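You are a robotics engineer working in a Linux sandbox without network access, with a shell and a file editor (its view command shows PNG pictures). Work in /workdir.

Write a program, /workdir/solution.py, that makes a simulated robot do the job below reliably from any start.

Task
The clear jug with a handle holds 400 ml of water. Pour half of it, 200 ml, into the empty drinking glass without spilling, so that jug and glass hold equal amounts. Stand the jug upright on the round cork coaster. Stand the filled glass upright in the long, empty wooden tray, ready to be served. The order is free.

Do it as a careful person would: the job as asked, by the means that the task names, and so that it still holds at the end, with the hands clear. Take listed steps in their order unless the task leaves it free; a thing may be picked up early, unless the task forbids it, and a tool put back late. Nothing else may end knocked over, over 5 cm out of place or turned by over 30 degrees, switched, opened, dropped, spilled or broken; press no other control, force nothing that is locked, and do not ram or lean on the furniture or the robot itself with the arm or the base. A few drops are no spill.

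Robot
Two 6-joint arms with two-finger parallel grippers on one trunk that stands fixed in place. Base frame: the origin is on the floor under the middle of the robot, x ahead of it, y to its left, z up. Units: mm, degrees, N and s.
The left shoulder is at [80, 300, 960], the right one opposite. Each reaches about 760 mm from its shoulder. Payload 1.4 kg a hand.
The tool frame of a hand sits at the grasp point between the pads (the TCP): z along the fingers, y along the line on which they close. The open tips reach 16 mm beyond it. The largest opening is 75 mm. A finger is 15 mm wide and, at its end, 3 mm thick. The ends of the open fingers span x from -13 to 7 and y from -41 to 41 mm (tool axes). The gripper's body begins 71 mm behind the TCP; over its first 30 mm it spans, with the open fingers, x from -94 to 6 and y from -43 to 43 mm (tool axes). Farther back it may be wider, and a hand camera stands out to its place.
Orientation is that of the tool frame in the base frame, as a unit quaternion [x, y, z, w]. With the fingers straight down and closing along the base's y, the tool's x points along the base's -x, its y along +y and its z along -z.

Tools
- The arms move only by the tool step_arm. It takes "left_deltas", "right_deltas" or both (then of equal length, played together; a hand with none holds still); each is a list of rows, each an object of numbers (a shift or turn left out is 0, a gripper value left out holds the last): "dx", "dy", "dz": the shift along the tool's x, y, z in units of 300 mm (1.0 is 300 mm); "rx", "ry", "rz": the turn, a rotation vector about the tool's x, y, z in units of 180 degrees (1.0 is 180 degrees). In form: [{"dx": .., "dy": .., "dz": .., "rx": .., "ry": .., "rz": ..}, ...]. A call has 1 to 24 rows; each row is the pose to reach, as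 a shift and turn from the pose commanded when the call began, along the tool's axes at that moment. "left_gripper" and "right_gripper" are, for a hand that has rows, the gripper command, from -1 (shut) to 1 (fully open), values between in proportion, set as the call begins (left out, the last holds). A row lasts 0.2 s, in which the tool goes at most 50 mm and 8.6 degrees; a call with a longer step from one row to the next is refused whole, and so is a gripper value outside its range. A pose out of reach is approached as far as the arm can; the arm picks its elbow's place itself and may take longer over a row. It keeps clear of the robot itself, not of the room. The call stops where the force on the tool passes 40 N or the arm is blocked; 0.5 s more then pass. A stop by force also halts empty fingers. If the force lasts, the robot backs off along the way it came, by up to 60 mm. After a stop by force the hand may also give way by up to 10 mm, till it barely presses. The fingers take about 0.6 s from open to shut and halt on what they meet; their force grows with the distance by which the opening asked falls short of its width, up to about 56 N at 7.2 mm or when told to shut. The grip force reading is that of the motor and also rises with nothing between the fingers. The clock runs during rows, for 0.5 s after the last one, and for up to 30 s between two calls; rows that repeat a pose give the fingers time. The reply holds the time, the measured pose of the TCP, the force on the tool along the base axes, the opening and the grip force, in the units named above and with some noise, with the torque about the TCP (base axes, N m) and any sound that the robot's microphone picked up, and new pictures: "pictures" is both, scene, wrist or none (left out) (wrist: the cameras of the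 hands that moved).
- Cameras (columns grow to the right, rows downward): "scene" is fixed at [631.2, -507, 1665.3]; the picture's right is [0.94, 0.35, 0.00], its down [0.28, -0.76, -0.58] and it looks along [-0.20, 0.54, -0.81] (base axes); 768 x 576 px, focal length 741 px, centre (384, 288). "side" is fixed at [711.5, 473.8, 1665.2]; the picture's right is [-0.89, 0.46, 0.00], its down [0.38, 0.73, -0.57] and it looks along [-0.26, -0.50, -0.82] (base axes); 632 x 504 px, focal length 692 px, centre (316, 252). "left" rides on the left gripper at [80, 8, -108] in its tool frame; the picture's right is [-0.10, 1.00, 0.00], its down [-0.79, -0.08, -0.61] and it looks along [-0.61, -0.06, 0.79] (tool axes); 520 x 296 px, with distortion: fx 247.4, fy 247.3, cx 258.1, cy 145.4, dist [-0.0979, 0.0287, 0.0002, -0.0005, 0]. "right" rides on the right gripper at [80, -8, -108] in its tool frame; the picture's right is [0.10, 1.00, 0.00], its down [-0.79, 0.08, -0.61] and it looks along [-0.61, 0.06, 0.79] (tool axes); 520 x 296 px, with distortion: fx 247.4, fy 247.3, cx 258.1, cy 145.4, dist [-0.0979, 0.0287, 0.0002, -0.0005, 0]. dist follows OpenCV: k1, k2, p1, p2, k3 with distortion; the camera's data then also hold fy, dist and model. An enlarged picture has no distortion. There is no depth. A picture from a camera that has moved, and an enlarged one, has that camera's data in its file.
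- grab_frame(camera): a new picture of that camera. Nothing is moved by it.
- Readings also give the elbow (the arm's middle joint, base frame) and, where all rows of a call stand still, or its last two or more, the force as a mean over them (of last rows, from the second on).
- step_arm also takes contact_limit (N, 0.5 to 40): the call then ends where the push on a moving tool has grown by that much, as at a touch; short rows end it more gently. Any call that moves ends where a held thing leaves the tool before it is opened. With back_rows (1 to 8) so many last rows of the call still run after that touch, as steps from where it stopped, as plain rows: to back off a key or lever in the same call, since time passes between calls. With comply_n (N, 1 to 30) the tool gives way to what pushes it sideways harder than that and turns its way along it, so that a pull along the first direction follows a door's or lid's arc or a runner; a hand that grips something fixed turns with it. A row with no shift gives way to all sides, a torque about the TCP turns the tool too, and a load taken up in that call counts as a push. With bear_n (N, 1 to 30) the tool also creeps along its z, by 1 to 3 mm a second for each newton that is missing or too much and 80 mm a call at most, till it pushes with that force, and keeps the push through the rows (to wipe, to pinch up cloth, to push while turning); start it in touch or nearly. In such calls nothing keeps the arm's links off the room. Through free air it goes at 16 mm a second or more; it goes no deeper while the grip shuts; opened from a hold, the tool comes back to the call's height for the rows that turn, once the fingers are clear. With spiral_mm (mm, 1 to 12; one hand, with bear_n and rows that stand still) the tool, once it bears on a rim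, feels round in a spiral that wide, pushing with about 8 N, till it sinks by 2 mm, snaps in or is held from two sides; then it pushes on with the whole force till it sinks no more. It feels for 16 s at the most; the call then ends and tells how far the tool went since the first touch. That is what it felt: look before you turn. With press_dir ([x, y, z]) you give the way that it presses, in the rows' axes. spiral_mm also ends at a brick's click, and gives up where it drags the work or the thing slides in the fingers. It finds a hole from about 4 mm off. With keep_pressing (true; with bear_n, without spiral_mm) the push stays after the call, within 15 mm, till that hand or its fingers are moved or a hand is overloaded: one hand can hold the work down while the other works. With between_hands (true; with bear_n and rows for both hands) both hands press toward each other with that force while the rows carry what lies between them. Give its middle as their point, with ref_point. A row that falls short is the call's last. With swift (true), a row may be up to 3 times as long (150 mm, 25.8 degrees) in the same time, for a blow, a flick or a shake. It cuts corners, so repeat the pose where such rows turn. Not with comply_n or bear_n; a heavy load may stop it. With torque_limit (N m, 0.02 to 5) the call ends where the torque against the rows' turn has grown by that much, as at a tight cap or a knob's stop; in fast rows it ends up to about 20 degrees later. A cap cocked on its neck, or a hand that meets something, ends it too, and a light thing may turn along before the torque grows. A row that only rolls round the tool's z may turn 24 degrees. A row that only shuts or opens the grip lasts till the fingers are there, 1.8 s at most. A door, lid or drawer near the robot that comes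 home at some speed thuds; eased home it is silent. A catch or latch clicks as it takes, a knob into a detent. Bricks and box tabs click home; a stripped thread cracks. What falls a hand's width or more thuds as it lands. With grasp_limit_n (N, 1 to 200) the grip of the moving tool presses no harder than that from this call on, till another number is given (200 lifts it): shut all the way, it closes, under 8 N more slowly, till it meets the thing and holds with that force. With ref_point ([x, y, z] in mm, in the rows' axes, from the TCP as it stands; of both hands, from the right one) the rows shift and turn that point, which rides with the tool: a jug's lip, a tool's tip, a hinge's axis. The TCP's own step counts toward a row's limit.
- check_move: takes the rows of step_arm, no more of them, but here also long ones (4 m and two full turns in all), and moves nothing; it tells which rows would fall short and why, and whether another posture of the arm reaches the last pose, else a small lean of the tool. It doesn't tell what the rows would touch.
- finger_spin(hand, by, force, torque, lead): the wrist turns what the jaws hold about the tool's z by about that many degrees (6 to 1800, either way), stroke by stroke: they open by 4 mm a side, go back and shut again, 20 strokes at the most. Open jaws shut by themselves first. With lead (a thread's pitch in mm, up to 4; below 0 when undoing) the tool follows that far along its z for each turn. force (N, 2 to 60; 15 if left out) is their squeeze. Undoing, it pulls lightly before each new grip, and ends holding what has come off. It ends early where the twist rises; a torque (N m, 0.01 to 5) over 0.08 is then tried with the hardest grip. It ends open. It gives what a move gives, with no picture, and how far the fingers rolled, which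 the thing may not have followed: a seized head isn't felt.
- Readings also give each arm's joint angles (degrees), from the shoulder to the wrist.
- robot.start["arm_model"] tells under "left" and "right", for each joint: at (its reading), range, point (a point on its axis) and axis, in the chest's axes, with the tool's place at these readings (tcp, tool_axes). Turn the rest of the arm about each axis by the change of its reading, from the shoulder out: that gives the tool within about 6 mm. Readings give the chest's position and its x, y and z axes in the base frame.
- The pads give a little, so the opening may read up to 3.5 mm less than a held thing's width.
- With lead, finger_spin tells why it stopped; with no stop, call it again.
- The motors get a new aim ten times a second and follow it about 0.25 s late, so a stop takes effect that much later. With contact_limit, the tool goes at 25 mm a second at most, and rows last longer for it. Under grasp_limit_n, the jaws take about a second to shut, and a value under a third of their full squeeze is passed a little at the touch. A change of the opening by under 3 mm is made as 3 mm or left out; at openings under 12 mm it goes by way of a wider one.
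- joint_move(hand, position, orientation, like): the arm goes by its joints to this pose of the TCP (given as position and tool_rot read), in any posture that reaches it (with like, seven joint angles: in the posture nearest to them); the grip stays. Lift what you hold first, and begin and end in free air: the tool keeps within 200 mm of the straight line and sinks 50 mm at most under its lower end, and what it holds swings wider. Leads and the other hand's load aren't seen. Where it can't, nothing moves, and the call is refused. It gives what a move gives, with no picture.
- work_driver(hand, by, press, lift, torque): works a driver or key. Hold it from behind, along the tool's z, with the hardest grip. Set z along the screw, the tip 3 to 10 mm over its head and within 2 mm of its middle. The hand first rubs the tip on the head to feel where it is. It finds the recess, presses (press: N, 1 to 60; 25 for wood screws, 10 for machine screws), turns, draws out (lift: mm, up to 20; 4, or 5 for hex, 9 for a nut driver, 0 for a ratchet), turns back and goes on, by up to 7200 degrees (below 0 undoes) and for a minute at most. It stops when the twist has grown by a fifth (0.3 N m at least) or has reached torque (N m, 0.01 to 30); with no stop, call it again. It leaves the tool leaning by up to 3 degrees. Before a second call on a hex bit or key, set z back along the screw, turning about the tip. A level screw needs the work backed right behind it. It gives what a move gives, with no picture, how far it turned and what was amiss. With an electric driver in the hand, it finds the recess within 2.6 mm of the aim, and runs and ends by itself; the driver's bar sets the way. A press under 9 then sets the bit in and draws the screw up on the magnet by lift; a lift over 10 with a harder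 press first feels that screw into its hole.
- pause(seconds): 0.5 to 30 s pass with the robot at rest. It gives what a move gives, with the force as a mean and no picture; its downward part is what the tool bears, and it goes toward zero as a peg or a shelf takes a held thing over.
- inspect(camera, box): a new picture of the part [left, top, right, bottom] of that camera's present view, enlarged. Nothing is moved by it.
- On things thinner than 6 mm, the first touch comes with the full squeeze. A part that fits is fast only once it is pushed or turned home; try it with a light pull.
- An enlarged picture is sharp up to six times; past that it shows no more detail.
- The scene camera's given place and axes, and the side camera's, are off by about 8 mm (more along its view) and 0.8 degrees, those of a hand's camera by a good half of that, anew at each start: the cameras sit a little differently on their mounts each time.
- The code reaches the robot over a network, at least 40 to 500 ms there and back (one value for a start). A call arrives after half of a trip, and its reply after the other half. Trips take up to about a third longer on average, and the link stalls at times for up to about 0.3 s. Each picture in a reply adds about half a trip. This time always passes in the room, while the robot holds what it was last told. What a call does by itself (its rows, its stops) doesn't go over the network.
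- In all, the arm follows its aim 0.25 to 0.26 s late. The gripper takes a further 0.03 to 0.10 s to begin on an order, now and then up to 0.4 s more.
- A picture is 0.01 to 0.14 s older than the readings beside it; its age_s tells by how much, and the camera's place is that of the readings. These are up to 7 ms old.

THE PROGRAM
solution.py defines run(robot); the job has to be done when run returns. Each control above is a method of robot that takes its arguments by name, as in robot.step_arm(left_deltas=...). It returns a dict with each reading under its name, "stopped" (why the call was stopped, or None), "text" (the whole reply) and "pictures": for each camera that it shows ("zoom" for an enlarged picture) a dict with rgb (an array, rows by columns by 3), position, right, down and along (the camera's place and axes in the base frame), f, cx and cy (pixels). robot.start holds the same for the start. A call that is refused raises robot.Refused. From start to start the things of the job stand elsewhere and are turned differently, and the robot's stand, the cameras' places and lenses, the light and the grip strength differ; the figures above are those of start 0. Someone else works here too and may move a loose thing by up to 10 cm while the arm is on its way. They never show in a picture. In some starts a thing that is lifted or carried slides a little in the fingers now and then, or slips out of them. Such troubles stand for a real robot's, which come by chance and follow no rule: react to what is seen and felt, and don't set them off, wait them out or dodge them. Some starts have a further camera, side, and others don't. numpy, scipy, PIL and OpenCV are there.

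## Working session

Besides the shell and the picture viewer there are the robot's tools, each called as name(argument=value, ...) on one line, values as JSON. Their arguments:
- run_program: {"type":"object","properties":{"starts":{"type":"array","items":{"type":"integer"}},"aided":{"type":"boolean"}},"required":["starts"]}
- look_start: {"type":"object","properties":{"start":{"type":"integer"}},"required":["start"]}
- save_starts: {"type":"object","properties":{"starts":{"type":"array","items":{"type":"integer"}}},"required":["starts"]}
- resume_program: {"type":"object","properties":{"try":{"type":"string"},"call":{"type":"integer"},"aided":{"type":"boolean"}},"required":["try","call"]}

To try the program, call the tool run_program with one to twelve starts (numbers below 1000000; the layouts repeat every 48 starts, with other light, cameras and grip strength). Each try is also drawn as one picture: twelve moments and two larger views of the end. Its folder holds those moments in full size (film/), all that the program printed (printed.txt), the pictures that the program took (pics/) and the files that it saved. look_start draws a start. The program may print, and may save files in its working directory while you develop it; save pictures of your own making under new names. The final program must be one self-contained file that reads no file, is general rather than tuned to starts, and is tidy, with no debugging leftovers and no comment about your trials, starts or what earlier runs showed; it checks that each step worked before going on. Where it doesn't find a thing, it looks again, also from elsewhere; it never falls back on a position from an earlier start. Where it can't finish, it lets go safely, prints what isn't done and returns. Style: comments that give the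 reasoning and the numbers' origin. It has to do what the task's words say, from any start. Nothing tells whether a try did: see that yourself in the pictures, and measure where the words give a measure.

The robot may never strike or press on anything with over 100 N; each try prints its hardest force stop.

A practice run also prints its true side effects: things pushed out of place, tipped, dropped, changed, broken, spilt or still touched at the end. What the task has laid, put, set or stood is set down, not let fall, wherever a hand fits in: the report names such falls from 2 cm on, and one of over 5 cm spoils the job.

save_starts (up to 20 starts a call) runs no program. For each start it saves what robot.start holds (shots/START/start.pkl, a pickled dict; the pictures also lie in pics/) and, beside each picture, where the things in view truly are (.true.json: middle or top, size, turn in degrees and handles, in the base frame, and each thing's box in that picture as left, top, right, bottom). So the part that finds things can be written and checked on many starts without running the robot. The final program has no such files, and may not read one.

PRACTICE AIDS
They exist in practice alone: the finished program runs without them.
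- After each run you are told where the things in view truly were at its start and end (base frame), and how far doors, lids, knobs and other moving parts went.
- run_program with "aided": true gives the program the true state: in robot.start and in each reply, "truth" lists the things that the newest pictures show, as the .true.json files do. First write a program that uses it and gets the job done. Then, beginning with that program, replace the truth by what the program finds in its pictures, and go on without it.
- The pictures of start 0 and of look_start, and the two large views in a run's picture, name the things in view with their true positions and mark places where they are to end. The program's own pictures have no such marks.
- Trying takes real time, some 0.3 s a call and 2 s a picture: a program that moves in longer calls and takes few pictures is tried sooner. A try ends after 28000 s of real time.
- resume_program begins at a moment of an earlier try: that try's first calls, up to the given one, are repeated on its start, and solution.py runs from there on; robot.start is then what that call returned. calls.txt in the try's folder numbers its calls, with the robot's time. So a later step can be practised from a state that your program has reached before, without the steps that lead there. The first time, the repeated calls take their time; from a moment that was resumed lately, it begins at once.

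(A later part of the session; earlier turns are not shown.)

```bash
cd /workdir; cat src/d_sight.py
```

```text
# ---------------------------------------------------------------- what the things look like
# Clear glass has no colour to go by, only fine lines: rims, outlines, the edge of the water.
# Each thing is a set of such lines, measured off enlarged pictures, in its own frame.

HEIGHTS = {"jug": 167, "glass": 92, "coaster": 6, "tray": 40}
WALLS = {"jug": ([0, 20, 40, 65, 90, 115, 140, 167], [43.8, 45.5, 46.9, 46.2, 43, 40, 38, 40.3]),
         "glass": ([0, 92], [35.2, 39.8])}  # heights, and the outer radius at each
HANDLE = np.array([[54, 0, 148], [68, 0, 143], [76.5, 0, 135], [82, 0, 120], [81, 0, 98], [74.5, 0, 79.5],
                   [67, 0, 61], [53.5, 0, 50]])  # its middle line
# The edge of a finger as its own camera sees it; y counts outward from the pad.
FINGER = np.array([[-39.1, 0.7, -29.9], [-6.5, -0.4, 13.4], [7.1, 1.2, 19.5], [5.7, 7.5, -8.4],
                   [8.6, 22.5, -52.2], [7.7, 23.5, -59.5]])


STILL = 12.0  # two sights of a thing that hasn't moved agree to within this
THICK = 2.5  # the walls
FLOORS = {"jug": 5.0, "glass": 10.0}


def volume(name, level):
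    """The ml that stand in a vessel up to this height."""
    z = np.linspace(FLOORS[name], level, 50)
    return np.pi * np.mean((np.interp(z, *WALLS[name]) - THICK) ** 2) * (level - FLOORS[name]) / 1000


def around(name, pose, pad):
    """Points that enclose a thing with a border."""
    radius = {"jug": 75, "glass": 40, "coaster": 50, "tray": 135}[name] + pad
    return moved(pose, np.vstack([ring(radius, -pad / 2), ring(radius, HEIGHTS[name] + pad / 2)]))


def dense(corners, steps):
    corners = np.asarray(corners, float)
    marks = np.linspace(0, len(corners) - 1, steps * (len(corners) - 1) + 1)
    return np.stack([np.interp(marks, np.arange(len(corners)), column) for column in corners.T], -1)


def round_points(radius, degrees, z):
    angle = np.radians(degrees)
    return np.stack(np.broadcast_arrays(radius * np.cos(angle), radius * np.sin(angle), z), -1)


def flared(radius, degrees, z):
    """Points on the jug's wall, which the spout draws out by 11 mm at the rim."""
    spout = 11 * np.exp(-(wrapped(degrees - 180) / 22) ** 2) * np.clip((z - 136) / 31, 0, 1)
    return round_points(radius + spout, degrees, z)


def outline(name, eye, fine):
    """The lines that a thing shows to an eye at this place in its frame; fine sets their steps."""
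    toward = bearing(eye)[..., None]
    around = np.linspace(0, 360, 24 * fine + 1)
    front = toward + np.linspace(-60, 60, 5 * fine + 1)
    if name == "coaster":
        return [round_points(49.5, around, 6), round_points(50, front, 0)]
    if name == "tray":
        corners = np.array([[1, 1, 1], [-1, 1, 1], [-1, -1, 1], [1, -1, 1], [1, 1, 1]])
        return [dense(corners * size, 4 * fine) for size in ([125, 65, 40], [121, 61, 40], [125, 65, 0])]
    z = np.linspace(5, HEIGHTS[name] - 5, (12 if name == "jug" else 7) * fine)
    radius = np.interp(z, *WALLS[name])
    # The outline of a turned shape lies where the line of sight grazes it.
    graze = (radius + np.gradient(radius, z) * (eye[..., 2:] - z)) / np.hypot(eye[..., :1], eye[..., 1:2])
    graze = np.degrees(np.arccos(graze.clip(-1, 1)))
    foot = round_points(WALLS[name][1][0], front, 0.5)
    if name == "glass":
        return [round_points(38.4, around, 91.3), round_points(33, around[::2], 10), foot,
                round_points(radius, toward - graze, z), round_points(radius, toward + graze, z)]
    bar, half = dense(HANDLE, fine), np.array([6, 7.6, 6])
    aside = np.cross(np.gradient(bar, axis=0), bar - eye[..., None, :]) * half
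    aside *= half / np.linalg.norm(aside, axis=-1, keepdims=True)
    return [flared(39, around, 167), foot, bar + aside, bar - aside,
            flared(radius, toward - graze, z), flared(radius, toward + graze, z)]


def climb(rate, mean, spread, rounds=7, count=140):
    """Seeks the peak of rate: draws trials, then draws anew like the best of them, and so on.

    Gives the best trial, its rating, and the spread that is left.
    """
    random = np.random.default_rng(0)
    best = mean = np.asarray(mean, float)
    spread = np.diag(spread) if np.ndim(spread) == 1 else spread
    for _ in range(rounds):
        trials = np.vstack([best, mean + random.standard_normal((count, len(mean))) @ spread])
        ratings = rate(trials)
        top = trials[np.argsort(-ratings)[:count // 8]]
        scatter = 0.6 * (top - mean).T @ (top - mean) / len(top) + 0.4 * spread.T @ spread
        best, mean, spread = top[0], top.mean(0), np.linalg.cholesky(scatter + 1e-9 * np.eye(len(mean))).T
    return best, ratings.max(), spread


def nudged(pose, pivot, changes):
    """A pose shifted and turned (mm and a rotation vector, base axes) about a point."""
    change = shift(*(pivot + changes[..., :3]).T)
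    change[..., :3, :3] = Rotation.from_rotvec(changes[..., 3:], degrees=True).as_matrix()
    return change @ shift(*-pivot) @ pose


class View:
    """A picture with its camera, in which things are found by laying their outlines over it."""

    def __init__(self, picture, offset=0.0):
        self.rgb = picture["rgb"].astype(np.float32)
        self.camera = shift(*(picture["position"] + offset))
        self.camera[:3, :3] = np.c_[picture["right"], picture["down"], picture["along"]]
        self.focus, self.centre = picture["f"], np.array([picture["cx"], picture["cy"]]) - 0.5
        self.free = np.ones(self.rgb.shape[:2], np.uint8)  # not behind the camera's own fingers
        self.fields = {}

    def pixels(self, poses, points):
        local = moved(inverse(self.camera) @ poses, points)
        return (self.centre + self.focus * local[..., :2] / local[..., 2:].clip(1)).astype(np.float32)

    def eye(self, poses):
        return moved(inverse(poses), self.camera[None, :3, 3])[..., 0, :]

    def scale(self, point):
        """Pixels for a mm at a point."""
        return self.focus / np.linalg.norm(point - self.camera[:3, 3])

    def field(self, blur):
        """For each pixel, how clearly a line runs there and which way, blurred by so many pixels.

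        The strength is taken against the neighbourhood and the grain, so that a faint line counts
        like a bold one in any light. The way is kept as twice and four times the angle: then light
        on dark is the same as dark on light, and lines that run across cancel out.
        """
        blur = round(2 * blur) / 2
        if not self.fields:
            grey = cv2.GaussianBlur(self.rgb.mean(2), None, 1)
            way = cv2.Scharr(grey, -1, 0, 1) - 1j * cv2.Scharr(grey, -1, 1, 0)
            power = abs(way) ** 2 + 1e-6
            grain = 6 * np.median(power) + 1
            clear = self.free * power / np.sqrt((cv2.GaussianBlur(power, None, 2.5) + grain) * (power + grain))
            twice = way ** 2 / power
            self.fields[0] = (np.dstack([twice, twice ** 2]) * clear[..., None] / 2).astype(np.complex64).view(np.float32)
        if blur not in self.fields:
            self.fields[blur] = cv2.GaussianBlur(self.fields[0], None, blur)
        return self.fields[blur]

    @staticmethod
    def sample(image, pixels):
        rows = pixels.reshape(-1, *pixels.shape[-2:])
        values = [cv2.remap(image, part, None, cv2.INTER_LINEAR) for part in np.array_split(rows, len(rows) // 30000 + 1)]
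        return np.concatenate(values).reshape(pixels.shape[:-1] + image.shape[2:])

    def match(self, poses, lines, blur):
        """How well the picture bears out these lines at each pose: about 0 for none, 1 for all."""
        marks = []
        for line in lines:
            pixels = self.pixels(poses, line)
            way = np.diff(pixels, axis=-2).view(np.complex64)[..., 0]
            twice = way.conj() ** 2 / (abs(way) ** 2 + 1e-9)
            seen = self.sample(self.field(blur), (pixels[..., 1:, :] + pixels[..., :-1, :]) / 2).view(np.complex64)
            marks.append((seen[..., 0] * twice + seen[..., 1] * twice ** 2).real.mean(-1))
        # The root favours a pose that explains all lines fairly over one that explains a few well.
        roots = np.sqrt(np.clip(marks, -0.1, None) + 0.15)
        return np.average(roots, 0, [line.shape[-2] for line in lines]) ** 2 - 0.15

    def wooden(self, poses, name):
        """The share of the coaster's or tray's top that has the warm colour of wood and cork."""
        x, y = choices(np.linspace(-1, 1, 5), (-1, 0, 1))
        points = np.c_[x, y, 0 * x + 1] * ([110, 52, 35] if name == "tray" else [30, 30, 6])
        red, green, blue = np.moveaxis(self.sample(self.rgb, self.pixels(poses, points)), -1, 0)
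        return ((red > 1.25 * blue + 8) & (red > 1.03 * green) & (red < 1.7 * green)).mean(-1)

    def rate(self, name, poses, blur, fine=1):
        rating = self.match(poses, outline(name, self.eye(poses), fine), blur)
        return rating * self.wooden(poses, name) if name in ("coaster", "tray") else rating

    def fit(self, name, guess, aside, up, tilt, anchor=None):
        """The pose near a guess that the picture bears out best, and how well.

        aside, up and tilt tell by how much the guess is typically off, where it tilts about the
        point anchor.
        """
        middle = moved(guess, [[0, 0, HEIGHTS[name] / 2]])[0]
        anchor = middle if anchor is None else anchor
        doubt = np.array([aside, aside, up, tilt, tilt, 6 if name in ("jug", "tray") else 0.01])
        scale = self.scale(middle)

        def rate(poses, blur, fine):
            change = poses @ inverse(guess)
            change = np.c_[moved(change, [anchor])[:, 0] - anchor, Rotation.from_matrix(change[:, :3, :3]).as_rotvec(degrees=True)]
            return self.rate(name, poses, blur * scale, fine) - 0.004 * ((change / doubt) ** 2).sum(-1)

        count = 1500 + int(10 * aside ** 2)
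        trials = nudged(guess, anchor, np.random.default_rng(0).standard_normal((count, 6)) * doubt)
        ratings, fits = rate(trials, 2.5, 1), []
        for _ in range(4):
            pose = trials[ratings.argmax()]
            ratings[np.linalg.norm(trials[:, :3, 3] - pose[:3, 3], axis=1) < 0.7 * min(aside, 15)] = -1
            pivot = middle + pose[:3, 3] - guess[:3, 3]
            change, _, spread = climb(lambda changes: rate(nudged(pose, pivot, changes), 1.5, 1), np.zeros(6),
                                      np.minimum(doubt, [5, 5, 5, 3, 3, 6]))
            change, rating, spread = climb(lambda changes: rate(nudged(pose, pivot, changes), 0.7, 2), change, 1.5 * spread)
            fits.append((nudged(pose, pivot, change), rating, pivot + change[:3], spread))
        pose, _, pivot, spread = max(fits, key=lambda fit: fit[1])
        change, rating, _ = climb(lambda changes: rate(nudged(pose, pivot, changes), 0.7, 2), np.zeros(6), 3 * spread, 10)
        return nudged(pose, pivot, change), rating

    def water(self, name, pose):
        """Heights in an upright vessel, and how clearly the edge of the water shows at each."""
        z = np.arange(14, HEIGHTS[name] - 7, 0.25)[:, None]
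        radius, toward = np.interp(z, *WALLS[name]) - THICK, bearing(self.eye(pose))
        arcs = [round_points(radius, toward + np.linspace(*ends, 40), z) for ends in ((-70, 70), (100, 260))]
        return z[:, 0], np.mean([self.match(pose, [arc], 0.5 * self.scale(pose[:3, 3])) for arc in arcs], 0)

    def blank(self, name, pose):
        """Hides the lines of a thing, so that they aren't taken for another's."""
        for line in outline(name, self.eye(pose), 2):
            width = round(5 * self.scale(pose[:3, 3]))
            cv2.polylines(self.free, [self.pixels(pose, line).round().astype(np.int32)], False, 0, max(width, 2))
        self.fields = {}

    def search(self, name, count, near=None):
        """The likeliest few places of a thing on the part of the desk that is in reach, or near a place."""
        step = 8 if name == "tray" else 5
        poses = standing(*choices(np.arange(220, 880, step), np.arange(-440, 320, step),
                                  np.arange(0, 180, 6) if name == "tray" else [0]))
        if near is not None:
            poses = poses[distance(poses, near) < 140]
        middles = self.sample(self.free, self.pixels(poses, [[0, 0, HEIGHTS[name] / 2]]))[:, 0]
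        poses = poses[middles > 0]
        if name in ("coaster", "tray") and len(poses):
            poses = poses[self.wooden(poses, name) > 0.45]
        if not len(poses):
            return []
        blur = 0.5 * step * self.scale(poses[:, :3, 3].mean(0))
        ratings, places = self.rate(name, poses, blur), []
        while len(places) < count and ratings.max() > 0:
            place = poses[ratings.argmax()]
            ratings[distance(poses, place) < 25] = 0
            places.append(self.spun(name, place))
        return places

    def spun(self, name, place):
        """The jug at this place, turned to where handle and spout show. Other things as they are."""
        if name != "jug":
            return place
        turned = place @ turn("z", np.arange(0, 360, 5))
        return turned[self.rate(name, turned, 2 * self.scale(place[:3, 3]), 2).argmax()]


def finger_lines(opening):
    edge = dense(FINGER, 8) + [0, opening / 2, 0]
    return [edge, edge * [1, -1, 1]]


def mount_error(view, arm):
    """How far a hand's camera sits from its given place, in the tool frame, told by the open fingers."""
    lines = finger_lines(arm.opening)

    def rate(errors, blur):
        return view.match(arm.pose @ shift(*-errors.T), lines, blur)

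    error, _, spread = climb(lambda errors: rate(errors, 2), np.zeros(3), [5, 4, 6])
    error, rating, _ = climb(lambda errors: rate(errors, 0), error, 2 * spread)
    return error, rating


def hide_hand(view, arm):
    """Blanks the camera's own fingers and the rail that they run on."""
    fingers = [np.vstack([line, [[8, line[-1, 1], -85], [-60, line[0, 1], -65]]]) for line in finger_lines(arm.opening)]
    rail = [[6, -50, -66], [6, 50, -66], [6, 50, -110], [6, -50, -110]]
    for part in (*fingers, rail):
        cv2.fillPoly(view.free, [view.pixels(arm.pose, part).astype(np.int32)], 0)
    view.free = cv2.erode(view.free, np.ones((7, 7), np.uint8))


def levelled(pose, anchor):
    """Stands a pose upright by turning it about a point."""
    axis = np.cross(pose[:3, 2], [0, 0, 1])
    return nudged(pose, anchor, np.r_[0, 0, 0, np.degrees(axis)])



class Eyes:
    """The cameras. The fixed ones keep track of all things; those on the hands look closely."""

    # Ratings from which a thing counts as seen by a fixed camera; look-alikes stay below.
    SEEN = {"coaster": 0.45, "tray": 0.45, "jug": 0.38, "glass": 0.38}

    def __init__(self, robot, arms):
        self.robot, self.lenses = robot, robot.start["pictures"]
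        self.mounts = {arm: inverse(arm.pose) @ View(self.lenses[arm.side]).camera for arm in arms}
        self.mount_errors = {arm: (np.zeros(3), 0.0) for arm in arms}
        # A fixed camera's errors come to much the same shift all over the desk, of up to 30 mm.
        self.offsets = {camera: np.zeros(3) for camera in ("scene", "side") if camera in self.lenses}
        self.matched = 0  # things by which the side camera has been matched to the scene camera

    def picture(self, camera, pose, points):
        """An enlarged picture of the part of the view that holds these points, or of all of it."""
        lens = self.lenses[camera]
        size = lens["rgb"].shape[1::-1]
        box = np.array([(0, 0), size])
        if points is not None:
            local = moved(inverse(pose), points)
            rays = local[:, :2] / local[:, 2:].clip(20)
            squares, (k1, k2) = (rays ** 2).sum(1, keepdims=True).clip(0, 2), lens.get("dist", (0, 0))[:2]
            pixels = [lens["cx"], lens["cy"]] + lens["f"] * rays * (1 + k1 * squares + k2 * squares ** 2)
            part = np.clip([pixels.min(0), pixels.max(0)], 0, size)
            box = part if (part[1] - part[0]).min() > 30 else box
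        return self.robot.inspect(camera=camera, box=box.astype(int).ravel().tolist())["pictures"]["zoom"]

    def fixed(self, camera, points=None):
        offset = self.offsets[camera]
        return View(self.picture(camera, View(self.lenses[camera], offset).camera, points), offset)

    def hand(self, arm, points=None):
        picture = self.picture(arm.side, arm.pose @ self.mounts[arm], points)
        view = View(picture, arm.pose[:3, :3] @ self.mount_errors[arm][0])
        hide_hand(view, arm)
        return view

    def calibrate(self, arm):
        """Finds how the hand's camera sits; dark fingers show poorly on the desk, so the best try is kept."""
        if self.mount_errors[arm][1] < 0.8 and arm.opening > 70:
            found = mount_error(View(self.picture(arm.side, None, None)), arm)
            self.mount_errors[arm] = max(found, self.mount_errors[arm], key=lambda error: error[1])

    def spot(self, camera, wide, name, last, anywhere, jug):
        """A thing's place by one fixed camera, and its rating. jug is a pose not to take for the glass."""
        def fit(view, guess):
            if name == "glass" and jug is not None:
                view.blank("jug", jug)
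            pose, rating = view.fit(name, guess, 4, 4, 0.5)
            ray = pose[:3, 3] - view.camera[:3, 3]
            foot = pose[:3, 3] + ray * (guess[2, 3] - pose[2, 3]) / ray[2]
            return standing(foot[0], foot[1], heading_of(pose), guess[2, 3]), rating

        fits = [] if last is None else [fit(wide, last)]
        if fits and fits[0][1] > 1.2 * self.SEEN[name]:
            return fits[0]
        fits += [fit(wide, guess) for guess in wide.search(name, 5, None if anywhere else last)]
        fits.sort(key=lambda fit: -fit[1])
        if name in ("jug", "glass"):
            # Fine lines only tell a vessel from its look-alikes for sure in an enlarged picture.
            likely, fits = fits, []
            for guess, rating in likely:
                if rating > 0.65 * likely[0][1] and len(fits) < 3 and all(distance(guess, pose) > 15 for pose, _ in fits):
                    view = self.fixed(camera, around(name, guess, 25))
                    fits.append(fit(view, view.spun(name, guess)))
                    if fits[-1][1] > 1.4 * self.SEEN[name]:
                        break
        return max(fits, key=lambda fit: fit[1], default=(None, 0))

    def survey(self, places, names, anywhere, jug=None):
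        """The places of those things that the fixed cameras see, looked for where they last stood first."""
        wides, found = {}, {}
        for name in names:
            last, sights = places.get(name), []
            for camera in self.offsets:
                if camera not in wides:
                    wides[camera] = self.fixed(camera)
                wides[camera].camera[:3, 3] = self.lenses[camera]["position"] + self.offsets[camera]
                pose, rating = self.spot(camera, wides[camera], name, last, anywhere, found.get("jug", jug))
                if rating > self.SEEN[name]:
                    sights.append((pose, rating))
                    if last is not None and distance(pose, last) < STILL:
                        sights = sights[-1:]
                        break
            if len(sights) == 2 and distance(sights[0][0], sights[1][0]) < 60:
                self.matched += 1
                self.offsets["side"] += (sights[0][0] - sights.pop()[0])[:3, 3] / self.matched
            if sights:
                found[name] = max(sights, key=lambda sight: sight[1])[0]
        return found

    def held(self, hold):
        """Where the fixed cameras see a held vessel, or None."""
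        expected, sights = hold.pose, []
        for camera in self.offsets:
            view = self.fixed(camera, around(hold.name, expected, 35))
            sights.append(view.fit(hold.name, expected, 9, 6, 6 if hold.name == "jug" else 3, hold.arm.pose[:3, 3]))
            if sights[-1][1] > 0.4:
                break
        pose, rating = max(sights, key=lambda sight: sight[1])
        return pose if rating > 0.28 else None
```

```bash
cd /workdir; cat src/e_job.py; cat dev/trace.py
```

```text
# ---------------------------------------------------------------- the job

THINGS = ("coaster", "tray", "jug", "glass")
EMPTY = {"jug": 0.32, "glass": 0.22}  # kg, from how far they bend the arm
STATED = 400.0  # ml in the jug, by the task


class Job:
    def __init__(self, robot):
        self.robot = robot
        self.arms = self.left, self.right = Arm(robot, "left"), Arm(robot, "right")
        self.eyes = Eyes(robot, self.arms)
        self.places = {}  # the things that stand on the desk
        self.plan = Planner(self.arms, self.places)
        self.hold = None  # set while fingers are at a vessel
        self.fills = []  # measures of what the jug held at first
        self.poured = 0.0
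        self.shared = False

    def mass(self, name):
        return EMPTY[name] + (STATED - self.poured if name == "jug" else self.poured) / 1000

    # ------------------------------------------------------------ looking

    def travel(self, arm, pose):
        arm.follow(self.plan.route(arm, pose), pace=40)

    def park(self, arm):
        """Out to the side, where the arm hides nothing from the cameras and leaves room to the other."""
        pose = shift(230, 520 * arm.sign, 1000) @ pointing(50 * arm.sign, 60)
        if distance(arm.target, pose) > 1:
            self.travel(arm, pose)
            arm.grip(75)

    def track(self):
        """Follows the standing things by the fixed cameras, and tells which have been moved."""
        jug = self.hold.pose if self.hold and self.hold.name == "jug" else self.places.get("jug")
        found = self.eyes.survey(self.places, [name for name in self.uncovered() if name in self.places], False, jug)
        shifted = [name for name, place in found.items() if distance(place, self.places[name]) > STILL]
        self.places.update({name: found[name] for name in shifted})
        return shifted

    def uncovered(self):
        """The things that can be seen well: not the coaster when the jug stands or hangs over it."""
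        jug = self.hold.pose if self.hold and self.hold.name == "jug" else self.places.get("jug")
        covered = jug is not None and "coaster" in self.places and distance(jug, self.places["coaster"]) < 50
        return THINGS[1:] if covered else THINGS

    def survey(self):
        """Finds all things anew; a hand goes to look for what the fixed cameras don't see."""
        names = self.uncovered()
        found = self.eyes.survey(self.places, names, True)
        self.places.update(found)
        for name in self.uncovered():
            if name not in found:
                self.seek(name)
        for name, rest, thickness in (("jug", "coaster", 6), ("glass", "tray", 4)):
            self.places[name][2, 3] = DESK + thickness * (self.off_goal(name) < 40)

    def seek(self, name):
        """Looks over the desk from several sides, with the hand well above all that stands there."""
        for arm, x, y, heading in ((self.right, 300, -120, 0), (self.left, 300, 120, -10), (self.right, 330, -330, 45),
                                   (self.left, 330, 330, -50), (self.right, 430, -60, 10), (self.left, 240, 0, -30)):
            self.travel(arm, shift(x, y, 985) @ pointing(heading, 80))
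            self.eyes.calibrate(arm)
            found = self.eyes.survey(self.places, [name], True, self.places.get("jug"))
            view = self.eyes.hand(arm)
            for guess in [] if found else view.search(name, 4):
                place, _, rating = self.locate(arm, name, guess, 15)
                if rating > 0.45 and (name != "glass" or distance(place, self.places["jug"]) > 70):
                    found[name] = standing(*place[:2, 3], heading_of(place))
                    break
            self.places.update(found)
            self.park(arm)
            if found:
                return
        raise Trouble(f"the {name} is not to be seen standing anywhere")

    def locate(self, arm, name, guess, doubt):
        """A standing thing by a hand's camera: its place, the tilted pose that it shows in, and the rating.

        The hand is truly turned some degrees from its reading, so the thing seems to lean. Standing
        it upright about the fingertips takes that error out.
        """
        self.view = self.eyes.hand(arm, around(name, guess, 1.5 * doubt))
        seen, rating = self.view.fit(name, guess, doubt, 7, 3, arm.pose[:3, 3])
        return levelled(seen, arm.pose[:3, 3]), seen, rating

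    def confirm(self, name, place):
        """Checks that nothing has been moved, and lets a hand's close look correct the fixed cameras."""
        shifted = self.track()
        error = np.r_[(place - self.places[name])[:2, 3], 0]
        if shifted or np.linalg.norm(self.eyes.offsets["scene"] + error) > 50:
            raise Trouble(f"the {(shifted or [name])[0]} has been moved")
        for offset in self.eyes.offsets.values():
            offset += 0.7 * error
        for other in self.places:
            self.places[other] = shift(*0.7 * error) @ self.places[other]

    def off_goal(self, name):
        """How far the jug is from the coaster's middle, or the glass from the room that it has in the tray."""
        if name == "jug":
            return distance(self.places["jug"], self.places["coaster"])
        local = (inverse(self.places["tray"]) @ self.places["glass"])[:2, 3]
        return np.linalg.norm((abs(local) - [86, 26]).clip(0))

    # ------------------------------------------------------------ taking and standing

    def look(self, hold):
        """Looks at a vessel from where the hand will come, which also sets the fixed cameras right."""
        arm, name = hold.arm, hold.name
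        self.travel(arm, self.plan.viewpoint(arm, name, bearing((self.places[name] @ hold.grip)[:3, 2])))
        self.eyes.calibrate(arm)
        place, seen, rating = self.locate(arm, name, self.places[name], 18)
        if rating < 0.35:
            raise Trouble(f"the {name} is not where it was")
        if name == "jug" and not self.poured:
            self.measure_fill(seen)
        self.confirm(name, place)

    def take(self, hold):
        """Looks at a vessel from just outside the grip until the hand is lined up, and takes it up."""
        arm, name, place = hold.arm, hold.name, self.places[hold.name]
        # Jaws that stand this wide pass the bar or the wall with some 10 or 20 mm to spare.
        arm.grip(32 if hold.by_handle else 44)
        self.travel(arm, hold.outside(place @ hold.grip))
        self.hold = hold
        for _ in range(4):
            arm.settle()
            place, seen, rating = self.locate(arm, name, place, 9)
            if rating < 0.18:
                raise Trouble(f"the {name} is not before the hand")
            hand = place @ hold.grip
            hand[:3, :3] = (seen @ hold.grip)[:3, :3]
            miss = np.linalg.norm((hold.outside(hand) - arm.pose)[:3, 3])
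            if miss < 7:
                break
            if miss > 40:
                raise Trouble(f"the {name} has been moved")
            arm.straight(hold.outside(hand), pace=15)
        else:
            raise Trouble(f"the hand doesn't come to rest before the {name}")
        self.confirm(name, place)
        self.inside = True
        arm.straight(hand, pace=8)
        arm.settle()
        arm.grip(0)
        if not (10 < arm.opening < 21 if hold.by_handle else SHUT < arm.opening < 22):
            raise Trouble(f"the fingers missed the {name}")
        hold.grip, hold.home = inverse(place) @ hand, self.places.pop(name)
        arm.load_at = (inverse(hold.grip) @ WEIGHS_AT[name])[:3]
        lift = arm.joints(between(arm.target, shift(0, 0, DESK + LIFTS[name] + 4 - hold.home[2, 3]) @ arm.target))
        arm.follow(np.vstack([[arm.aim] * 9, lift]), pace=8, learn=False, halts=False,
                   mass=np.r_[np.linspace(0, hold.mass, 9), np.full(len(lift), hold.mass)])

    def sight(self):
        """Corrects the grip by how the held vessel truly hangs; it sags and slides in the fingers."""
        pose = self.eyes.held(self.hold)
        if pose is not None:
            self.hold.grip = inverse(pose) @ self.hold.arm.pose

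    def deliver(self, liking=None):
        """Carries the held vessel to its goal, or back home if there's no way, and stands it there."""
        hold, arm = self.hold, self.hold.arm
        self.track()
        for _ in range(3):
            spots, costs = self.plan.goals(hold)
            start = arm.target @ inverse(hold.grip)
            _, room, end, way = self.plan.landing(hold, start, np.vstack([spots, hold.home[:3, 3]]), np.r_[costs, 45], liking)
            arm.follow(arm.joints(np.vstack([between(start, way[0], 5), way]) @ hold.grip), pace=20, halts=False)
            if not self.track():
                break
        hover = way[-1]
        for count in range(4):
            self.sight()
            foot = np.linalg.norm((hold.pose - hover)[:2, 3])
            if count and foot < 5 and hold.pose[2, 2] > np.cos(np.radians(4)):
                break
            if hold.name == "jug":
                hover = shift(0, 0, 18) @ end
            arm.straight(hover @ hold.grip, pace=12)
            arm.settle()
        self.lower(end)

    def lower(self, end):
        """Stands the held vessel down. The soft arm is eased of its load, so it presses with a few newtons."""
        hold, arm = self.hold, self.hold.arm
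        down = arm.joints(between(arm.target, shift(0, 0, -3) @ end @ hold.grip))
        arm.follow(np.vstack([down, [down[-1]] * 9]), pace=6, learn=False, halts=False,
                   mass=np.r_[np.full(len(down), arm.mass), np.linspace(arm.mass, 0, 9)])
        self.places[hold.name] = standing(*hold.pose[:2, 3], heading_of(hold.pose), end[2, 3])
        self.withdraw()

    def withdraw(self):
        """Opens the fingers and draws them clear of the vessel."""
        hold, arm = self.hold, self.hold.arm
        if self.inside:
            arm.relax()
            arm.grip(32 if hold.by_handle else 44)
            arm.straight(hold.outside(arm.target), pace=10)
        self.hold, self.inside = None, False
        arm.straight(shift(0, 0, 90) @ arm.target @ turn("y", 15) if hold.by_handle else shift(0, 0, 15) @ arm.target)

    def clear(self):
        """Ends whatever the hands are at, safely, and takes them out of the way."""
        hold = self.hold
        if hold and hold.arm.mass and hold.arm.opening > SHUT:
            self.park(self.left if hold.arm is self.right else self.right)
            self.deliver()
        elif hold:
            self.places.setdefault(hold.name, standing(*hold.pose[:2, 3], heading_of(hold.pose)))
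            self.withdraw()
        for arm in self.arms:
            self.park(arm)

    # ------------------------------------------------------------ pouring

    def measure_fill(self, seen):
        heights, clarity = self.view.water("jug", seen)
        clarity[(heights < 50) | (heights > 95)] = 0
        if clarity.max() > 0.35:
            self.fills.append(volume("jug", heights[clarity.argmax()]))

    def watching(self, points):
        """A picture by the left hand, whose camera is set right by the glass that stands before it."""
        view = self.eyes.hand(self.left, points)
        view.camera = self.righting @ view.camera
        return view

    def mouth(self):
        """Corrects the grip by where the left hand sees the jug's mouth. Tells if it saw it."""
        expected, glass = self.hold.pose, self.places["glass"]
        lip = moved(expected, [LIP])[0]
        view = self.watching(np.vstack([moved(expected, np.vstack([ring(65, 185), ring(55, 80)])), around("glass", glass, 0)]))
        pose, rating = view.fit("jug", expected, 11, 11, 5, lip)
        if rating > 0.3:
            self.hold.grip = inverse(pose) @ self.right.pose
        return rating > 0.3

    def level(self):
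        """The ml in the glass, or None where no edge of water shows, and the time of the picture."""
        glass = self.places["glass"]
        view = self.watching(around("glass", glass, 12))
        if view.rate("glass", glass, 0.7 * view.scale(glass[:3, 3]), 2) < 0.2:
            raise Trouble("the glass has been moved")
        heights, clarity = view.water("glass", glass)
        amounts = np.array([volume("glass", height) for height in heights])
        clarity[(amounts < self.poured - 15) | (amounts > self.poured + 110)] = 0
        return amounts[clarity.argmax()] if clarity.max() > 0.3 else None

    def tip(self, heading, floor, first, last, pace, learn=False):
        poses = pouring(self.places["glass"], heading, np.linspace(first, last, 12), floor)
        self.hold.mass = self.mass("jug")
        self.right.follow(self.right.joints(poses @ self.hold.grip), pace=pace, mass=self.hold.mass, learn=learn)

    def aim(self, heading, floor, tilt):
        """Brings the lip to its place over the glass, at a tilt at which nothing runs yet."""
        goal = pouring(self.places["glass"], heading, tilt, floor)
        for _ in range(4):
            self.right.straight(goal @ self.hold.grip, pace=12)
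            if not self.mouth():
                raise Trouble("the jug's mouth is not to be seen")
            miss = (moved(self.hold.pose, [LIP]) - moved(goal, [LIP]))[0]
            if np.linalg.norm(miss) < (7 if tilt > 50 else 12):
                return
        if np.linalg.norm(miss) > 14:
            raise Trouble("the lip doesn't come to rest over the glass")

    def fill(self, heading, floor):
        """Tips the jug by little steps while the left hand watches the water rise in the glass."""
        goal = 0.5 * STATED
        if not self.mouth():
            raise Trouble("the jug's mouth is not to be seen")
        for tilt in (READY + 6, 56):
            self.aim(heading, floor, tilt)
        try:
            last, then = self.poured, 0.0
            while tilt < 88:
                amount, now = self.level(), self.right.reading["clock"]
                self.poured = self.poured if amount is None else amount
                rate, left = (self.poured - last) / (now - then), goal - self.poured
                last, then = self.poured, now
                if left < 1 + 1.0 * rate:
                    break
                if amount is None and tilt > 71 + self.poured / 18:
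                    raise Trouble("the water in the glass is not to be seen")
                wanted = np.clip(left / 6, 2.5, 12)
                step = 2.0 if tilt < 62 else np.clip(0.35 * (wanted - rate) / wanted + 0.06 * wanted, 0, 1) * (rate < 1.3 * wanted)
                if step:
                    self.tip(heading, floor, tilt, tilt + step, 12)
                    tilt += step
                else:
                    self.right.wait(0.5)
        finally:
            self.tip(heading, floor, tilt, READY, 40)
        self.right.wait(2)
        self.poured = self.level() or self.poured
        self.shared = self.poured > goal - 8

    def pour(self, hold):
        arm = self.right
        self.sight()
        self.track()
        heading, floor = self.plan.pour(hold)
        watch = self.plan.watch(self.left, hold, heading, floor)
        start = arm.target @ inverse(hold.grip)
        raised = standing(*start[:2, 3], heading_of(start), floor)
        ready = pouring(self.places["glass"], heading, READY, floor)
        arm.follow(arm.joints(np.vstack([between(start, raised, 5), between(raised, ready)]) @ hold.grip), pace=20, halts=False)
        self.travel(self.left, watch)
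        self.eyes.calibrate(self.left)
        glass = self.places["glass"]
        place, seen, rating = self.locate(self.left, "glass", glass, 15)
        if rating < 0.35 or distance(place, glass) > 35 or self.track():
            raise Trouble("the glass has been moved")
        self.righting = glass @ inverse(seen)
        self.fill(heading, floor)
        self.park(self.left)

    # ------------------------------------------------------------ the whole

    def undone(self):
        undone = [] if self.shared else ["the water is not shared"]
        if len(self.places) < len(THINGS):
            return undone + ["jug and glass are not known to stand where they should"]
        return (undone + ["the jug is not on the coaster"] * int(self.off_goal("jug") > 18)
                + ["the glass is not in the tray"] * int(self.off_goal("glass") > 10))

    def next_hold(self, arms, least_room):
        """How to take the vessel that is to be moved next, and what to favour when standing it."""
        jug = self.places["jug"]
        handle = Hold(self.right, "jug", self.mass("jug"), HANDLE_GRIP, jug, by_handle=True)
        if not self.shared and self.plan.standing_room(handle, jug) > least_room:
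            return handle, None
        if not self.shared or self.off_goal("jug") > 18:
            liking = None if self.shared else self.plan.handle_liking(handle)
            return self.plan.pinch("jug", self.mass("jug"), [self.right], liking), liking
        return self.plan.pinch("glass", self.mass("glass"), arms), None

    def advance(self):
        """Does the next thing that is to do. The grip is chosen anew once a hand has looked."""
        hold, _ = self.next_hold(self.arms, 0.8 * GOOD)
        self.look(hold)
        hold, liking = self.next_hold([hold.arm], 0.6 * GOOD)
        self.take(hold)
        if hold.by_handle:
            self.pour(hold)
        self.deliver(liking)


def run(robot):
    job = Job(robot)
    job.inside = False
    for arm in job.arms:
        arm.straight(shift(*arm.target[:2, 3], 990) @ pointing(bearing(arm.target[:3, 3] - arm.base), 70))
    for _ in range(10):
        try:
            job.clear()
            job.survey()
            if not job.undone():
                print(f"Done: the glass holds {job.poured:.0f} ml.")
                return
            job.advance()
        except (Trouble, robot.Refused) as trouble:
            print(f"Trouble: {trouble}.")
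    job.clear()
    print("Not done: " + "; ".join(job.undone()) + ".")


# ---- development tracing (not part of the final program)
import pickle as _pk
np.set_printoptions(precision=1,suppress=True,linewidth=200,legacy='1.25')
_N={'jug':'water jug','glass':'tumbler','coaster':'coaster','tray':'string tray'}
_S=dict(n=0,t=0,truth=[],cam='',pic=0);_fits=[];_f=open('log.txt','w')
def _log(*a): print('%3d %5.1f'%(_S['n'],_S['t']),*a,file=_f,flush=True)
class _Counted:
    def __init__(s,robot): s.robot=robot;s.start=robot.start;s.Refused=robot.Refused
    def __getattr__(s,k):
        def f(**kw):
            _S['n']+=1;r=getattr(s.robot,k)(**kw);_S['t']=r.get('clock',_S['t'])
            if k=='inspect': _S.update(truth=r.get('truth',[]),cam=kw['camera'],pic=_S['n'])
            for l in r['text'].split('\n'):
                if 'reach' in l or 'sound' in l or 'heard' in l: _log('!!',l[:200])
            if r['stopped']: _log('!! STOP',r['stopped'])
            return r
        return f
def _err(name,pose,truth):
    for t in truth:
        if t['name']==_N[name] and 'centre' in t:
            c=moved(pose,[{'jug':[18,0,84],'glass':[0,0,46],'coaster':[0,0,3],'tray':[0,0,20]}[name]])[0]
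            return 'err %s tilt %.0f/%s'%((c-t['centre']).round().astype(int),np.degrees(np.arccos(min(1,pose[2,2]))),t['tilt'])+(' yaw %.0f'%wrapped(heading_of(pose)-t['yaw']) if name=='jug' else '')
    return ''
def _wrap(cls,m,after=None,before=None):
    g=getattr(cls,m)
    def f(*a,**k):
        if before: before(*a,**k)
        r=g(*a,**k)
        if after: after(r,*a) if m!="follow" else after(r,*a[:2])
        return r
    setattr(cls,m,f)
_wrap(View,'__init__',lambda r,s,*a:s.__dict__.update(_n=_S['pic'],_truth=_S['truth'],_cam=_S['cam']))
def _fit(r,s,name,guess,aside,*a):
    _fits.append(dict(n=s._n,cam=s._cam,name=name,guess=guess,args=(aside,*a),pose=r[0],rating=r[1],camera=s.camera.copy(),truth=s._truth,free=np.packbits(s.free)))
    _log('    fit',s._n,s._cam,name,'%.2f'%r[1],'s%.1f'%s.scale(r[0][:3,3]),'from guess',(r[0]-guess)[:3,3].round().astype(int),_err(name,r[0],s._truth))
_wrap(View,'fit',_fit)
_wrap(Eyes,'survey',lambda r,s,*a:_log('  survey',{k:(*v[:2,3].round().astype(int),) for k,v in r.items()},'of',len(a[1]),'off',*s.offsets.values()))
_wrap(Eyes,'calibrate',lambda r,s,arm:_log('  mount',arm.side,s.mount_errors[arm][0],'%.2f'%s.mount_errors[arm][1]))
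_wrap(Job,'locate',lambda r,s,arm,name,g,d:_log('  locate',name,'%.2f'%r[2],(r[0]-g)[:3,3].round().astype(int),_err(name,r[0],_S['truth'])))
def _water(r,s,name,pose):
    z,c=r;c=c.copy();o=[]
    for _ in range(2): i=c.argmax();o.append('%.1f:%.2f (%.0f ml)'%(z[i],c[i],volume(name,z[i])));c[abs(z-z[i])<4]=-1
    _log('  water',name,*o,[t['tilt'] for t in s._truth if t['name']=='water jug'])
_wrap(View,'water',_water)
def _mouth(r,s):
    J=s.hold.pose;G=s.places['glass'];F=standing(*G[:2,3],heading_of(J)+180)
    _log('  mouth',r,'lip',moved(inverse(F)@J,[LIP])[0].round(),'tilt %.1f roll %.1f'%(np.degrees(np.arccos(J[2,2])),np.degrees(J[2,1])))
_wrap(Job,'mouth',_mouth)
_wrap(Job,'tip',lambda r,s,h,f,a,b,*k:_log('  tip %.1f'%b,'read %.1f'%np.degrees(np.arccos(s.hold.pose[2,2])),'lip',(moved(s.hold.pose,[LIP])-moved(pouring(s.places['glass'],h,b,f),[LIP]))[0].round()))
_wrap(Job,'sight',lambda r,s:_log('  sight foot',s.hold.pose[:3,3].round(),'tilt %.0f'%np.degrees(np.arccos(s.hold.pose[2,2]))))
_wrap(Job,'take',lambda r,s,h:_log('took',h.arm.opening),lambda s,h:_log('TAKE',h.name,h.arm.side,'handle' if h.by_handle else 'pitch %.0f'%np.degrees(np.arcsin(-h.grip[2,2]))))
_wrap(Planner,'landing',lambda r,s,h,st,sp,*a:h.arm.mass and _log('  landing room %.0f'%r[1],r[2][:3,3].round(),'lift',r[3][-1][2,3]-750))
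_wrap(Planner,'route',lambda r,s,arm,p:s.room(arm,r).min()<6 and _log('  route room %.0f'%s.room(arm,r).min()))
for _m in('clear','deliver','fill','seek','withdraw'): _wrap(Job,_m,None,lambda s,*a,m=_m:_log(m.upper()))
_wrap(Job,'survey',lambda r,s:_log('SURVEYED off goal %.0f %.0f'%(s.off_goal('jug'),s.off_goal('glass')),'fills',np.round(s.fills),'poured %.0f'%s.poured))
_wrap(Trouble,'__init__',lambda r,s,*a:_log('TROUBLE',*a))
_run=run
def run(robot):
    try: _run(_Counted(robot))
    finally: _pk.dump(_fits,open('fits.pkl','wb'))
def _follow(r,s,path,**k):
    d=(s.pose-s.target)[:3,3]
    if np.linalg.norm(d)>14 or s.margin(s.order)<2: _log('    off aim',s.side,d.round(),'aim',s.aim.round(),'order',s.order.round())
_wrap(Arm,'follow',lambda r,s,path,**k:_follow(r,s,path))
```

```bash
cd /workdir; ls runs | tail -5; cat dev/lg.sh; grep -n '!!' runs/025_start5/log.txt; cat runs/025_start5/printed.txt | head -30; tail -30 runs/025_start5/log.txt; cat dev/mock.py
```

```text
022_start3
022_start4
023_start5
024_start5
025_start5
#!/bin/sh
# compact view of a run's log
grep -v -E "    fit [0-9]+ (scene|side) (coaster|tray)|  survey " $1/log.txt | awk '!($3=="fit" && ($5=="scene"||$5=="side") && substr($8,2)+0<1.2)' | cut -c1-150
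393:250 358.1 !! left hand out of reach, approached as far as the arm can: row 17 (row 17: the arm would meet the robot's body; short by 32.0 mm and 7.0 degrees)
Done: the glass holds 197 ml.
231 329.3     fit 231 scene jug 0.57 s0.6 from guess [ 3 -2  4] err [1 3 4] tilt 0/0 yaw 0
231 329.3   survey {'tray': (684, 57), 'jug': (292, -143)} of 2 off [-5.8 -2.2  0. ] [ 9.5 15.6  0. ]
232 329.3     fit 232 scene glass 0.39 s2.7 from guess [  8 -13  -3] err [5 1 0] tilt 5/6
233 329.3     fit 233 side glass 0.48 s2.4 from guess [ 8 -8  1] err [5 5 3] tilt 6/6
233 329.3   sight foot [664.  50. 808.] tilt 6
236 334.5     fit 236 scene glass 0.38 s2.7 from guess [ 2 -2 -2] err [ 6 -1  2] tilt 0/0
237 334.5     fit 237 side glass 0.51 s2.4 from guess [1 4 1] err [5 6 6] tilt 1/0
237 334.5   sight foot [662.  65. 815.] tilt 1
240 338.1     fit 240 scene glass 0.41 s2.7 from guess [ 0 -6 -4] err [ 6 -1  1] tilt 1/2
240 338.1   sight foot [659.  54. 803.] tilt 1
241 340.2     off aim left [ -3.  -2. -16.] aim [-30.  28.  30.  38.  26. -16.] order [-30.  30.  29.  35.  28. -15.]
243 341.5     fit 243 scene glass 0.39 s2.7 from guess [-1 -1 -2] err [ 6  1 -1] tilt 0/1
244 341.5     fit 244 side glass 0.50 s2.4 from guess [-2  2  2] err [5 5 3] tilt 0/1
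244 341.5   sight foot [657.  62. 808.] tilt 0
245 347.4 WITHDRAW
248 352.4     off aim left [ -1.   1. -16.] aim [-30.  26.  28.  40.  26. -16.] order [-30.  26.  28.  40.  26. -16.]
249 353.9 CLEAR
250 358.1 !! left hand out of reach, approached as far as the arm can: row 17 (row 17: the arm would meet the robot's body; short by 32.0 mm and 7.0 degrees)
250 358.1     off aim left [  -4. -158. -137.] aim [ 53. 107. 103.  64.  -1.   2.] order [ 53. 107. 101.  65.  -1.   3.]
252 359.2     fit 252 scene tray 0.88 s0.7 from guess [0 0 1] 
252 359.2     fit 252 scene jug 0.57 s0.6 from guess [ 3 -2  5] err [2 3 5] tilt 0/0 yaw 0
252 359.2     fit 252 scene glass 0.44 s0.7 from guess [ 2 -6  2] err [ 6 -3  2] tilt 1/0
252 359.2     fit 252 scene glass 0.43 s0.7 from guess [ 2 -5  4] err [ 6 -2  0] tilt 2/0
252 359.2     fit 252 scene glass 0.28 s0.6 from guess [-3  0  0] err [-329 -219   -4] tilt 0/0
252 359.2     fit 252 scene glass 0.20 s0.7 from guess [-4  4 -1] err [121 -20  -5] tilt 1/0
252 359.2     fit 252 scene glass 0.18 s0.7 from guess [-2 -1 -1] err [122 -55  -5] tilt 0/0
252 359.2     fit 252 scene glass 0.16 s0.6 from guess [-2 -1  1] err [-13  45  -3] tilt 1/0
253 359.2     fit 253 scene glass 0.53 s3.0 from guess [0 1 0] err [ 6 -1  0] tilt 0/0
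253 359.2   survey {'tray': (684, 58), 'jug': (292, -143), 'glass': (657, 58)} of 3 off [-5.8 -2.2  0. ] [ 9.5 15.6  0. ]
253 359.2 SURVEYED off goal 10 0 fills [382. 393. 385.] poured 197
"""Stand-in robot for smoke tests: python mock.py start [event...]; events: call:move:name:dx:dy, call:slip, call:stop, blind:name, noside"""
import sys,os,pickle,json,time
os.makedirs('/tmp/mock%d'%os.getpid(),exist_ok=True);os.chdir('/tmp/mock%d'%os.getpid())
exec(open('/workdir/solution.py').read())
sys.path.insert(0,'/workdir/dev')
from off import layout
class Mock:
    class Refused(Exception): pass
    def __init__(s,start,events):
        s.start,s.P=layout(start);s.ev=[e.split(':') for e in events];s.n=0;s.t=0;s.water=0;s.spill=0
        if ['noside'] in s.ev: s.start['pictures'].pop('side')
        s.A={k:Arm(s,k) for k in('left','right')};s.q={k:a.order for k,a in s.A.items()};s.op={k:75 for k in s.A};s.held=None
        s.mount={k:inverse(a.pose)@View(s.start['pictures'][k]).camera for k,a in s.A.items()};s.pose={k:a.pose for k,a in s.A.items()};s.pl=Planner(list(s.A.values()),s.P);s.worst=99
    def rest(s,name,p):
        if name=='jug': return 756 if distance(p,s.P['coaster'])<50 else 750
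        return 754 if (abs((inverse(s.P['tray'])@p)[:2,3])<[121,61]).all() else 750
    def settle(s,k):
        a=s.A[k];s.pose[k]=a.frames(s.q[k])[-1]
        if s.held and s.held[0]==k:
            _,name,g=s.held;m={'jug':.72-s.water/1000,'glass':.22+s.water/1000}[name];at=(inverse(g)@WEIGHS_AT[name])[:3]
            for f in np.linspace(1,0,41):
                q=s.q[k]
                for _ in range(4): q=s.q[k]-a.sag(q,m*f,at)
                s.pose[k]=a.frames(q)[-1];s.P[name]=s.pose[k]@inverse(g)
                if s.P[name][2,3]>=s.rest(name,s.P[name]): break
    def flow(s,dt):
        s.t+=dt;J=s.P['jug'];tilt=np.degrees(np.arccos(min(1,J[2,2])))
        for _ in range(int(dt*20)):
            d=max(0,(tilt-64)*18-s.water-s.spill)/1.5/20
            if np.linalg.norm(moved(J,[LIP])[0,:2]-s.P['glass'][:2,3])<30: s.water+=d
            else: s.spill+=d
    def drop(s):
        k,name,g=s.held;p=s.P[name];print('   mock: released',name,'height %.0f'%(p[2,3]-s.rest(name,p)),'t %.0f'%s.t);s.P[name]=standing(*p[:2,3],heading_of(p),s.rest(name,p));s.held=None
    def reply(s,stopped=None):
        r=dict(stopped=stopped,text='',clock=s.t,pictures={})
        for k in s.A: r.update({k+'_position':s.pose[k][:3,3].tolist(),k+'_tool_rot':Rotation.from_matrix(s.pose[k][:3,:3]).as_quat(),k+'_opening':s.op[k],k+'_joint angles':[0]*7})
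        return r
    def tick(s):
        s.n+=1;now=time.process_time();s.flow(0.2+min(30,now-getattr(s,'cpu',now)));out=None
        for e in s.ev:
            if e[0].isdigit() and int(e[0])<=s.n and e[1]=='move': s.P[e[2]]=shift(float(e[3]),float(e[4]),0)@s.P[e[2]];e[0]='x';print('   mock: moved',e[2])
    def step_arm(s,**kw):
        s.tick();k='left' if 'left_deltas' in kw else 'right';a=s.A[k];base=a.frames(s.q[k])[-1];last=base;stopped=None;rows=kw[k+'_deltas'];assert 1<=len(rows)<=24
        if k+'_gripper' in kw:
            w=(kw[k+'_gripper']+1)*37.5;assert -1e-9<=w<=75+1e-9
            if s.held and s.held[0]==k and w>20: s.drop()
            s.op[k]=w
            if w<1:
                for name in('jug','glass'):
                    p=(inverse(s.P[name])@s.pose[k])[:3,3]
                    if abs(np.hypot(*p[:2])-38)<15 and -25<p[2]-HEIGHTS[name]<3: s.held=(k,name,inverse(s.P[name])@s.pose[k]);s.op[k]=8
                    if name=='jug' and np.linalg.norm(p-[80,6,98])<14: s.held=(k,name,inverse(s.P[name])@s.pose[k]);s.op[k]=15
        for i,row in enumerate(rows):
            T=shift(*[300*row.get(c,0) for c in('dx','dy','dz')]);T[:3,:3]=Rotation.from_rotvec([np.pi*row.get(c,0) for c in('rx','ry','rz')]).as_matrix();T=base@T;d=inverse(last)@T
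            if np.linalg.norm(d[:3,3])>50 or np.degrees(Rotation.from_matrix(d[:3,:3]).magnitude())>8.6: raise s.Refused('long row')
            last=T;s.q[k]=a.joints(T);s.settle(k);s.flow(.2)
            gap=s.pl.gap(a.balls(a.joints(s.pose[k])),Arm.RADII,[n for n in('jug','glass') if np.linalg.norm((inverse(s.P[n])@s.pose[k])[:3,3]-[0,0,100])<150])
            if gap<min(s.worst,0): s.worst=gap;print('   mock: touch',s.n,round(float(gap)))
            for e in s.ev:
                if e[0].isdigit() and int(e[0])<=s.n and i>=len(rows)//2 and len(rows)>2:
                    if e[1]=='slip' and s.held and s.held[0]==k: s.drop();s.op[k]=0;stopped='left the tool';e[0]='x'
                    if e[1]=='stop': stopped='blocked';e[0]='x'
            if stopped: s.q[k]=a.joints(s.pose[k]);s.settle(k);break
        s.flow(.5);s.cpu=time.process_time();return s.reply(stopped)
    def pause(s,seconds): s.tick();s.flow(seconds);s.cpu=time.process_time();return s.reply()
    def joint_move(s,hand,position,orientation,like):
        s.tick();T=shift(*position);T[:3,:3]=Rotation.from_quat(orientation).as_matrix();s.q[hand]=s.A[hand].joints(T);s.settle(hand);return s.reply()
    def inspect(s,camera,box):
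        s.tick();p=dict(s.start['pictures'][camera]);h,w=p['rgb'].shape[:2];z=min(w/(box[2]-box[0]),h/(box[3]-box[1]))
        p.update(f=p['f']*z,cx=w/2+z*(p['cx']-(box[0]+box[2])/2),cy=h/2+z*(p['cy']-(box[1]+box[3])/2))
        if camera in s.A: C=s.pose[camera]@s.mount[camera];p.update(right=C[:3,0],down=C[:3,1],along=C[:3,2],position=C[:3,3])
        v=View(p,np.array({'scene':[15,-10,0],'side':[-5,12,0]}.get(camera,0)));im=np.full((h,w,3),70,np.uint8)
        def line(P,l,c=(190,190,190),fill=False):
            if (moved(inverse(v.camera)@P,l)[:,2]<20).any(): return
            u=[(v.pixels(P,l)*16).astype(np.int32)];cv2.fillPoly(im,u,c,cv2.LINE_AA,4) if fill else cv2.polylines(im,u,False,c,1,cv2.LINE_AA,4)
        for name in('coaster','tray','jug','glass'):
            if ['blind',name] in s.ev and camera not in s.A: continue
            P=s.P[name];L=outline(name,v.eye(P),3)
            if name in('coaster','tray'): line(P,L[0],(170,125,75),True)
            for l in L: line(P,l)
            if name in FLOORS and P[2,2]>.99:
                z=np.arange(FLOORS[name],90,.1);lv=np.interp(s.water if name=='glass' else 400-s.water-s.spill,[volume(name,k) for k in z],z);line(P,round_points(np.interp(lv,*WALLS[name])-THICK,np.arange(0,361,6),lv))
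        if camera in s.A:
            for l in finger_lines(s.op[camera]): line(s.pose[camera],l,(0,0,0))
        p['rgb']=(im+np.random.normal(0,4,im.shape)).clip(0,255).astype(np.uint8);s.cpu=time.process_time()
        return dict(stopped=None,text='',pictures={'zoom':p})
m=Mock(int(sys.argv[1]),sys.argv[2:]);t=time.time();run(m)
print('end: calls',m.n,'t %.0f'%m.t,'cpu %.0f'%(time.time()-t),'water %.0f spill %.0f'%(m.water,m.spill),'jug off %.0f'%distance(m.P['jug'],m.P['coaster']),'glass',(inverse(m.P['tray'])@m.P['glass'])[:2,3].round(),os.getcwd())
```

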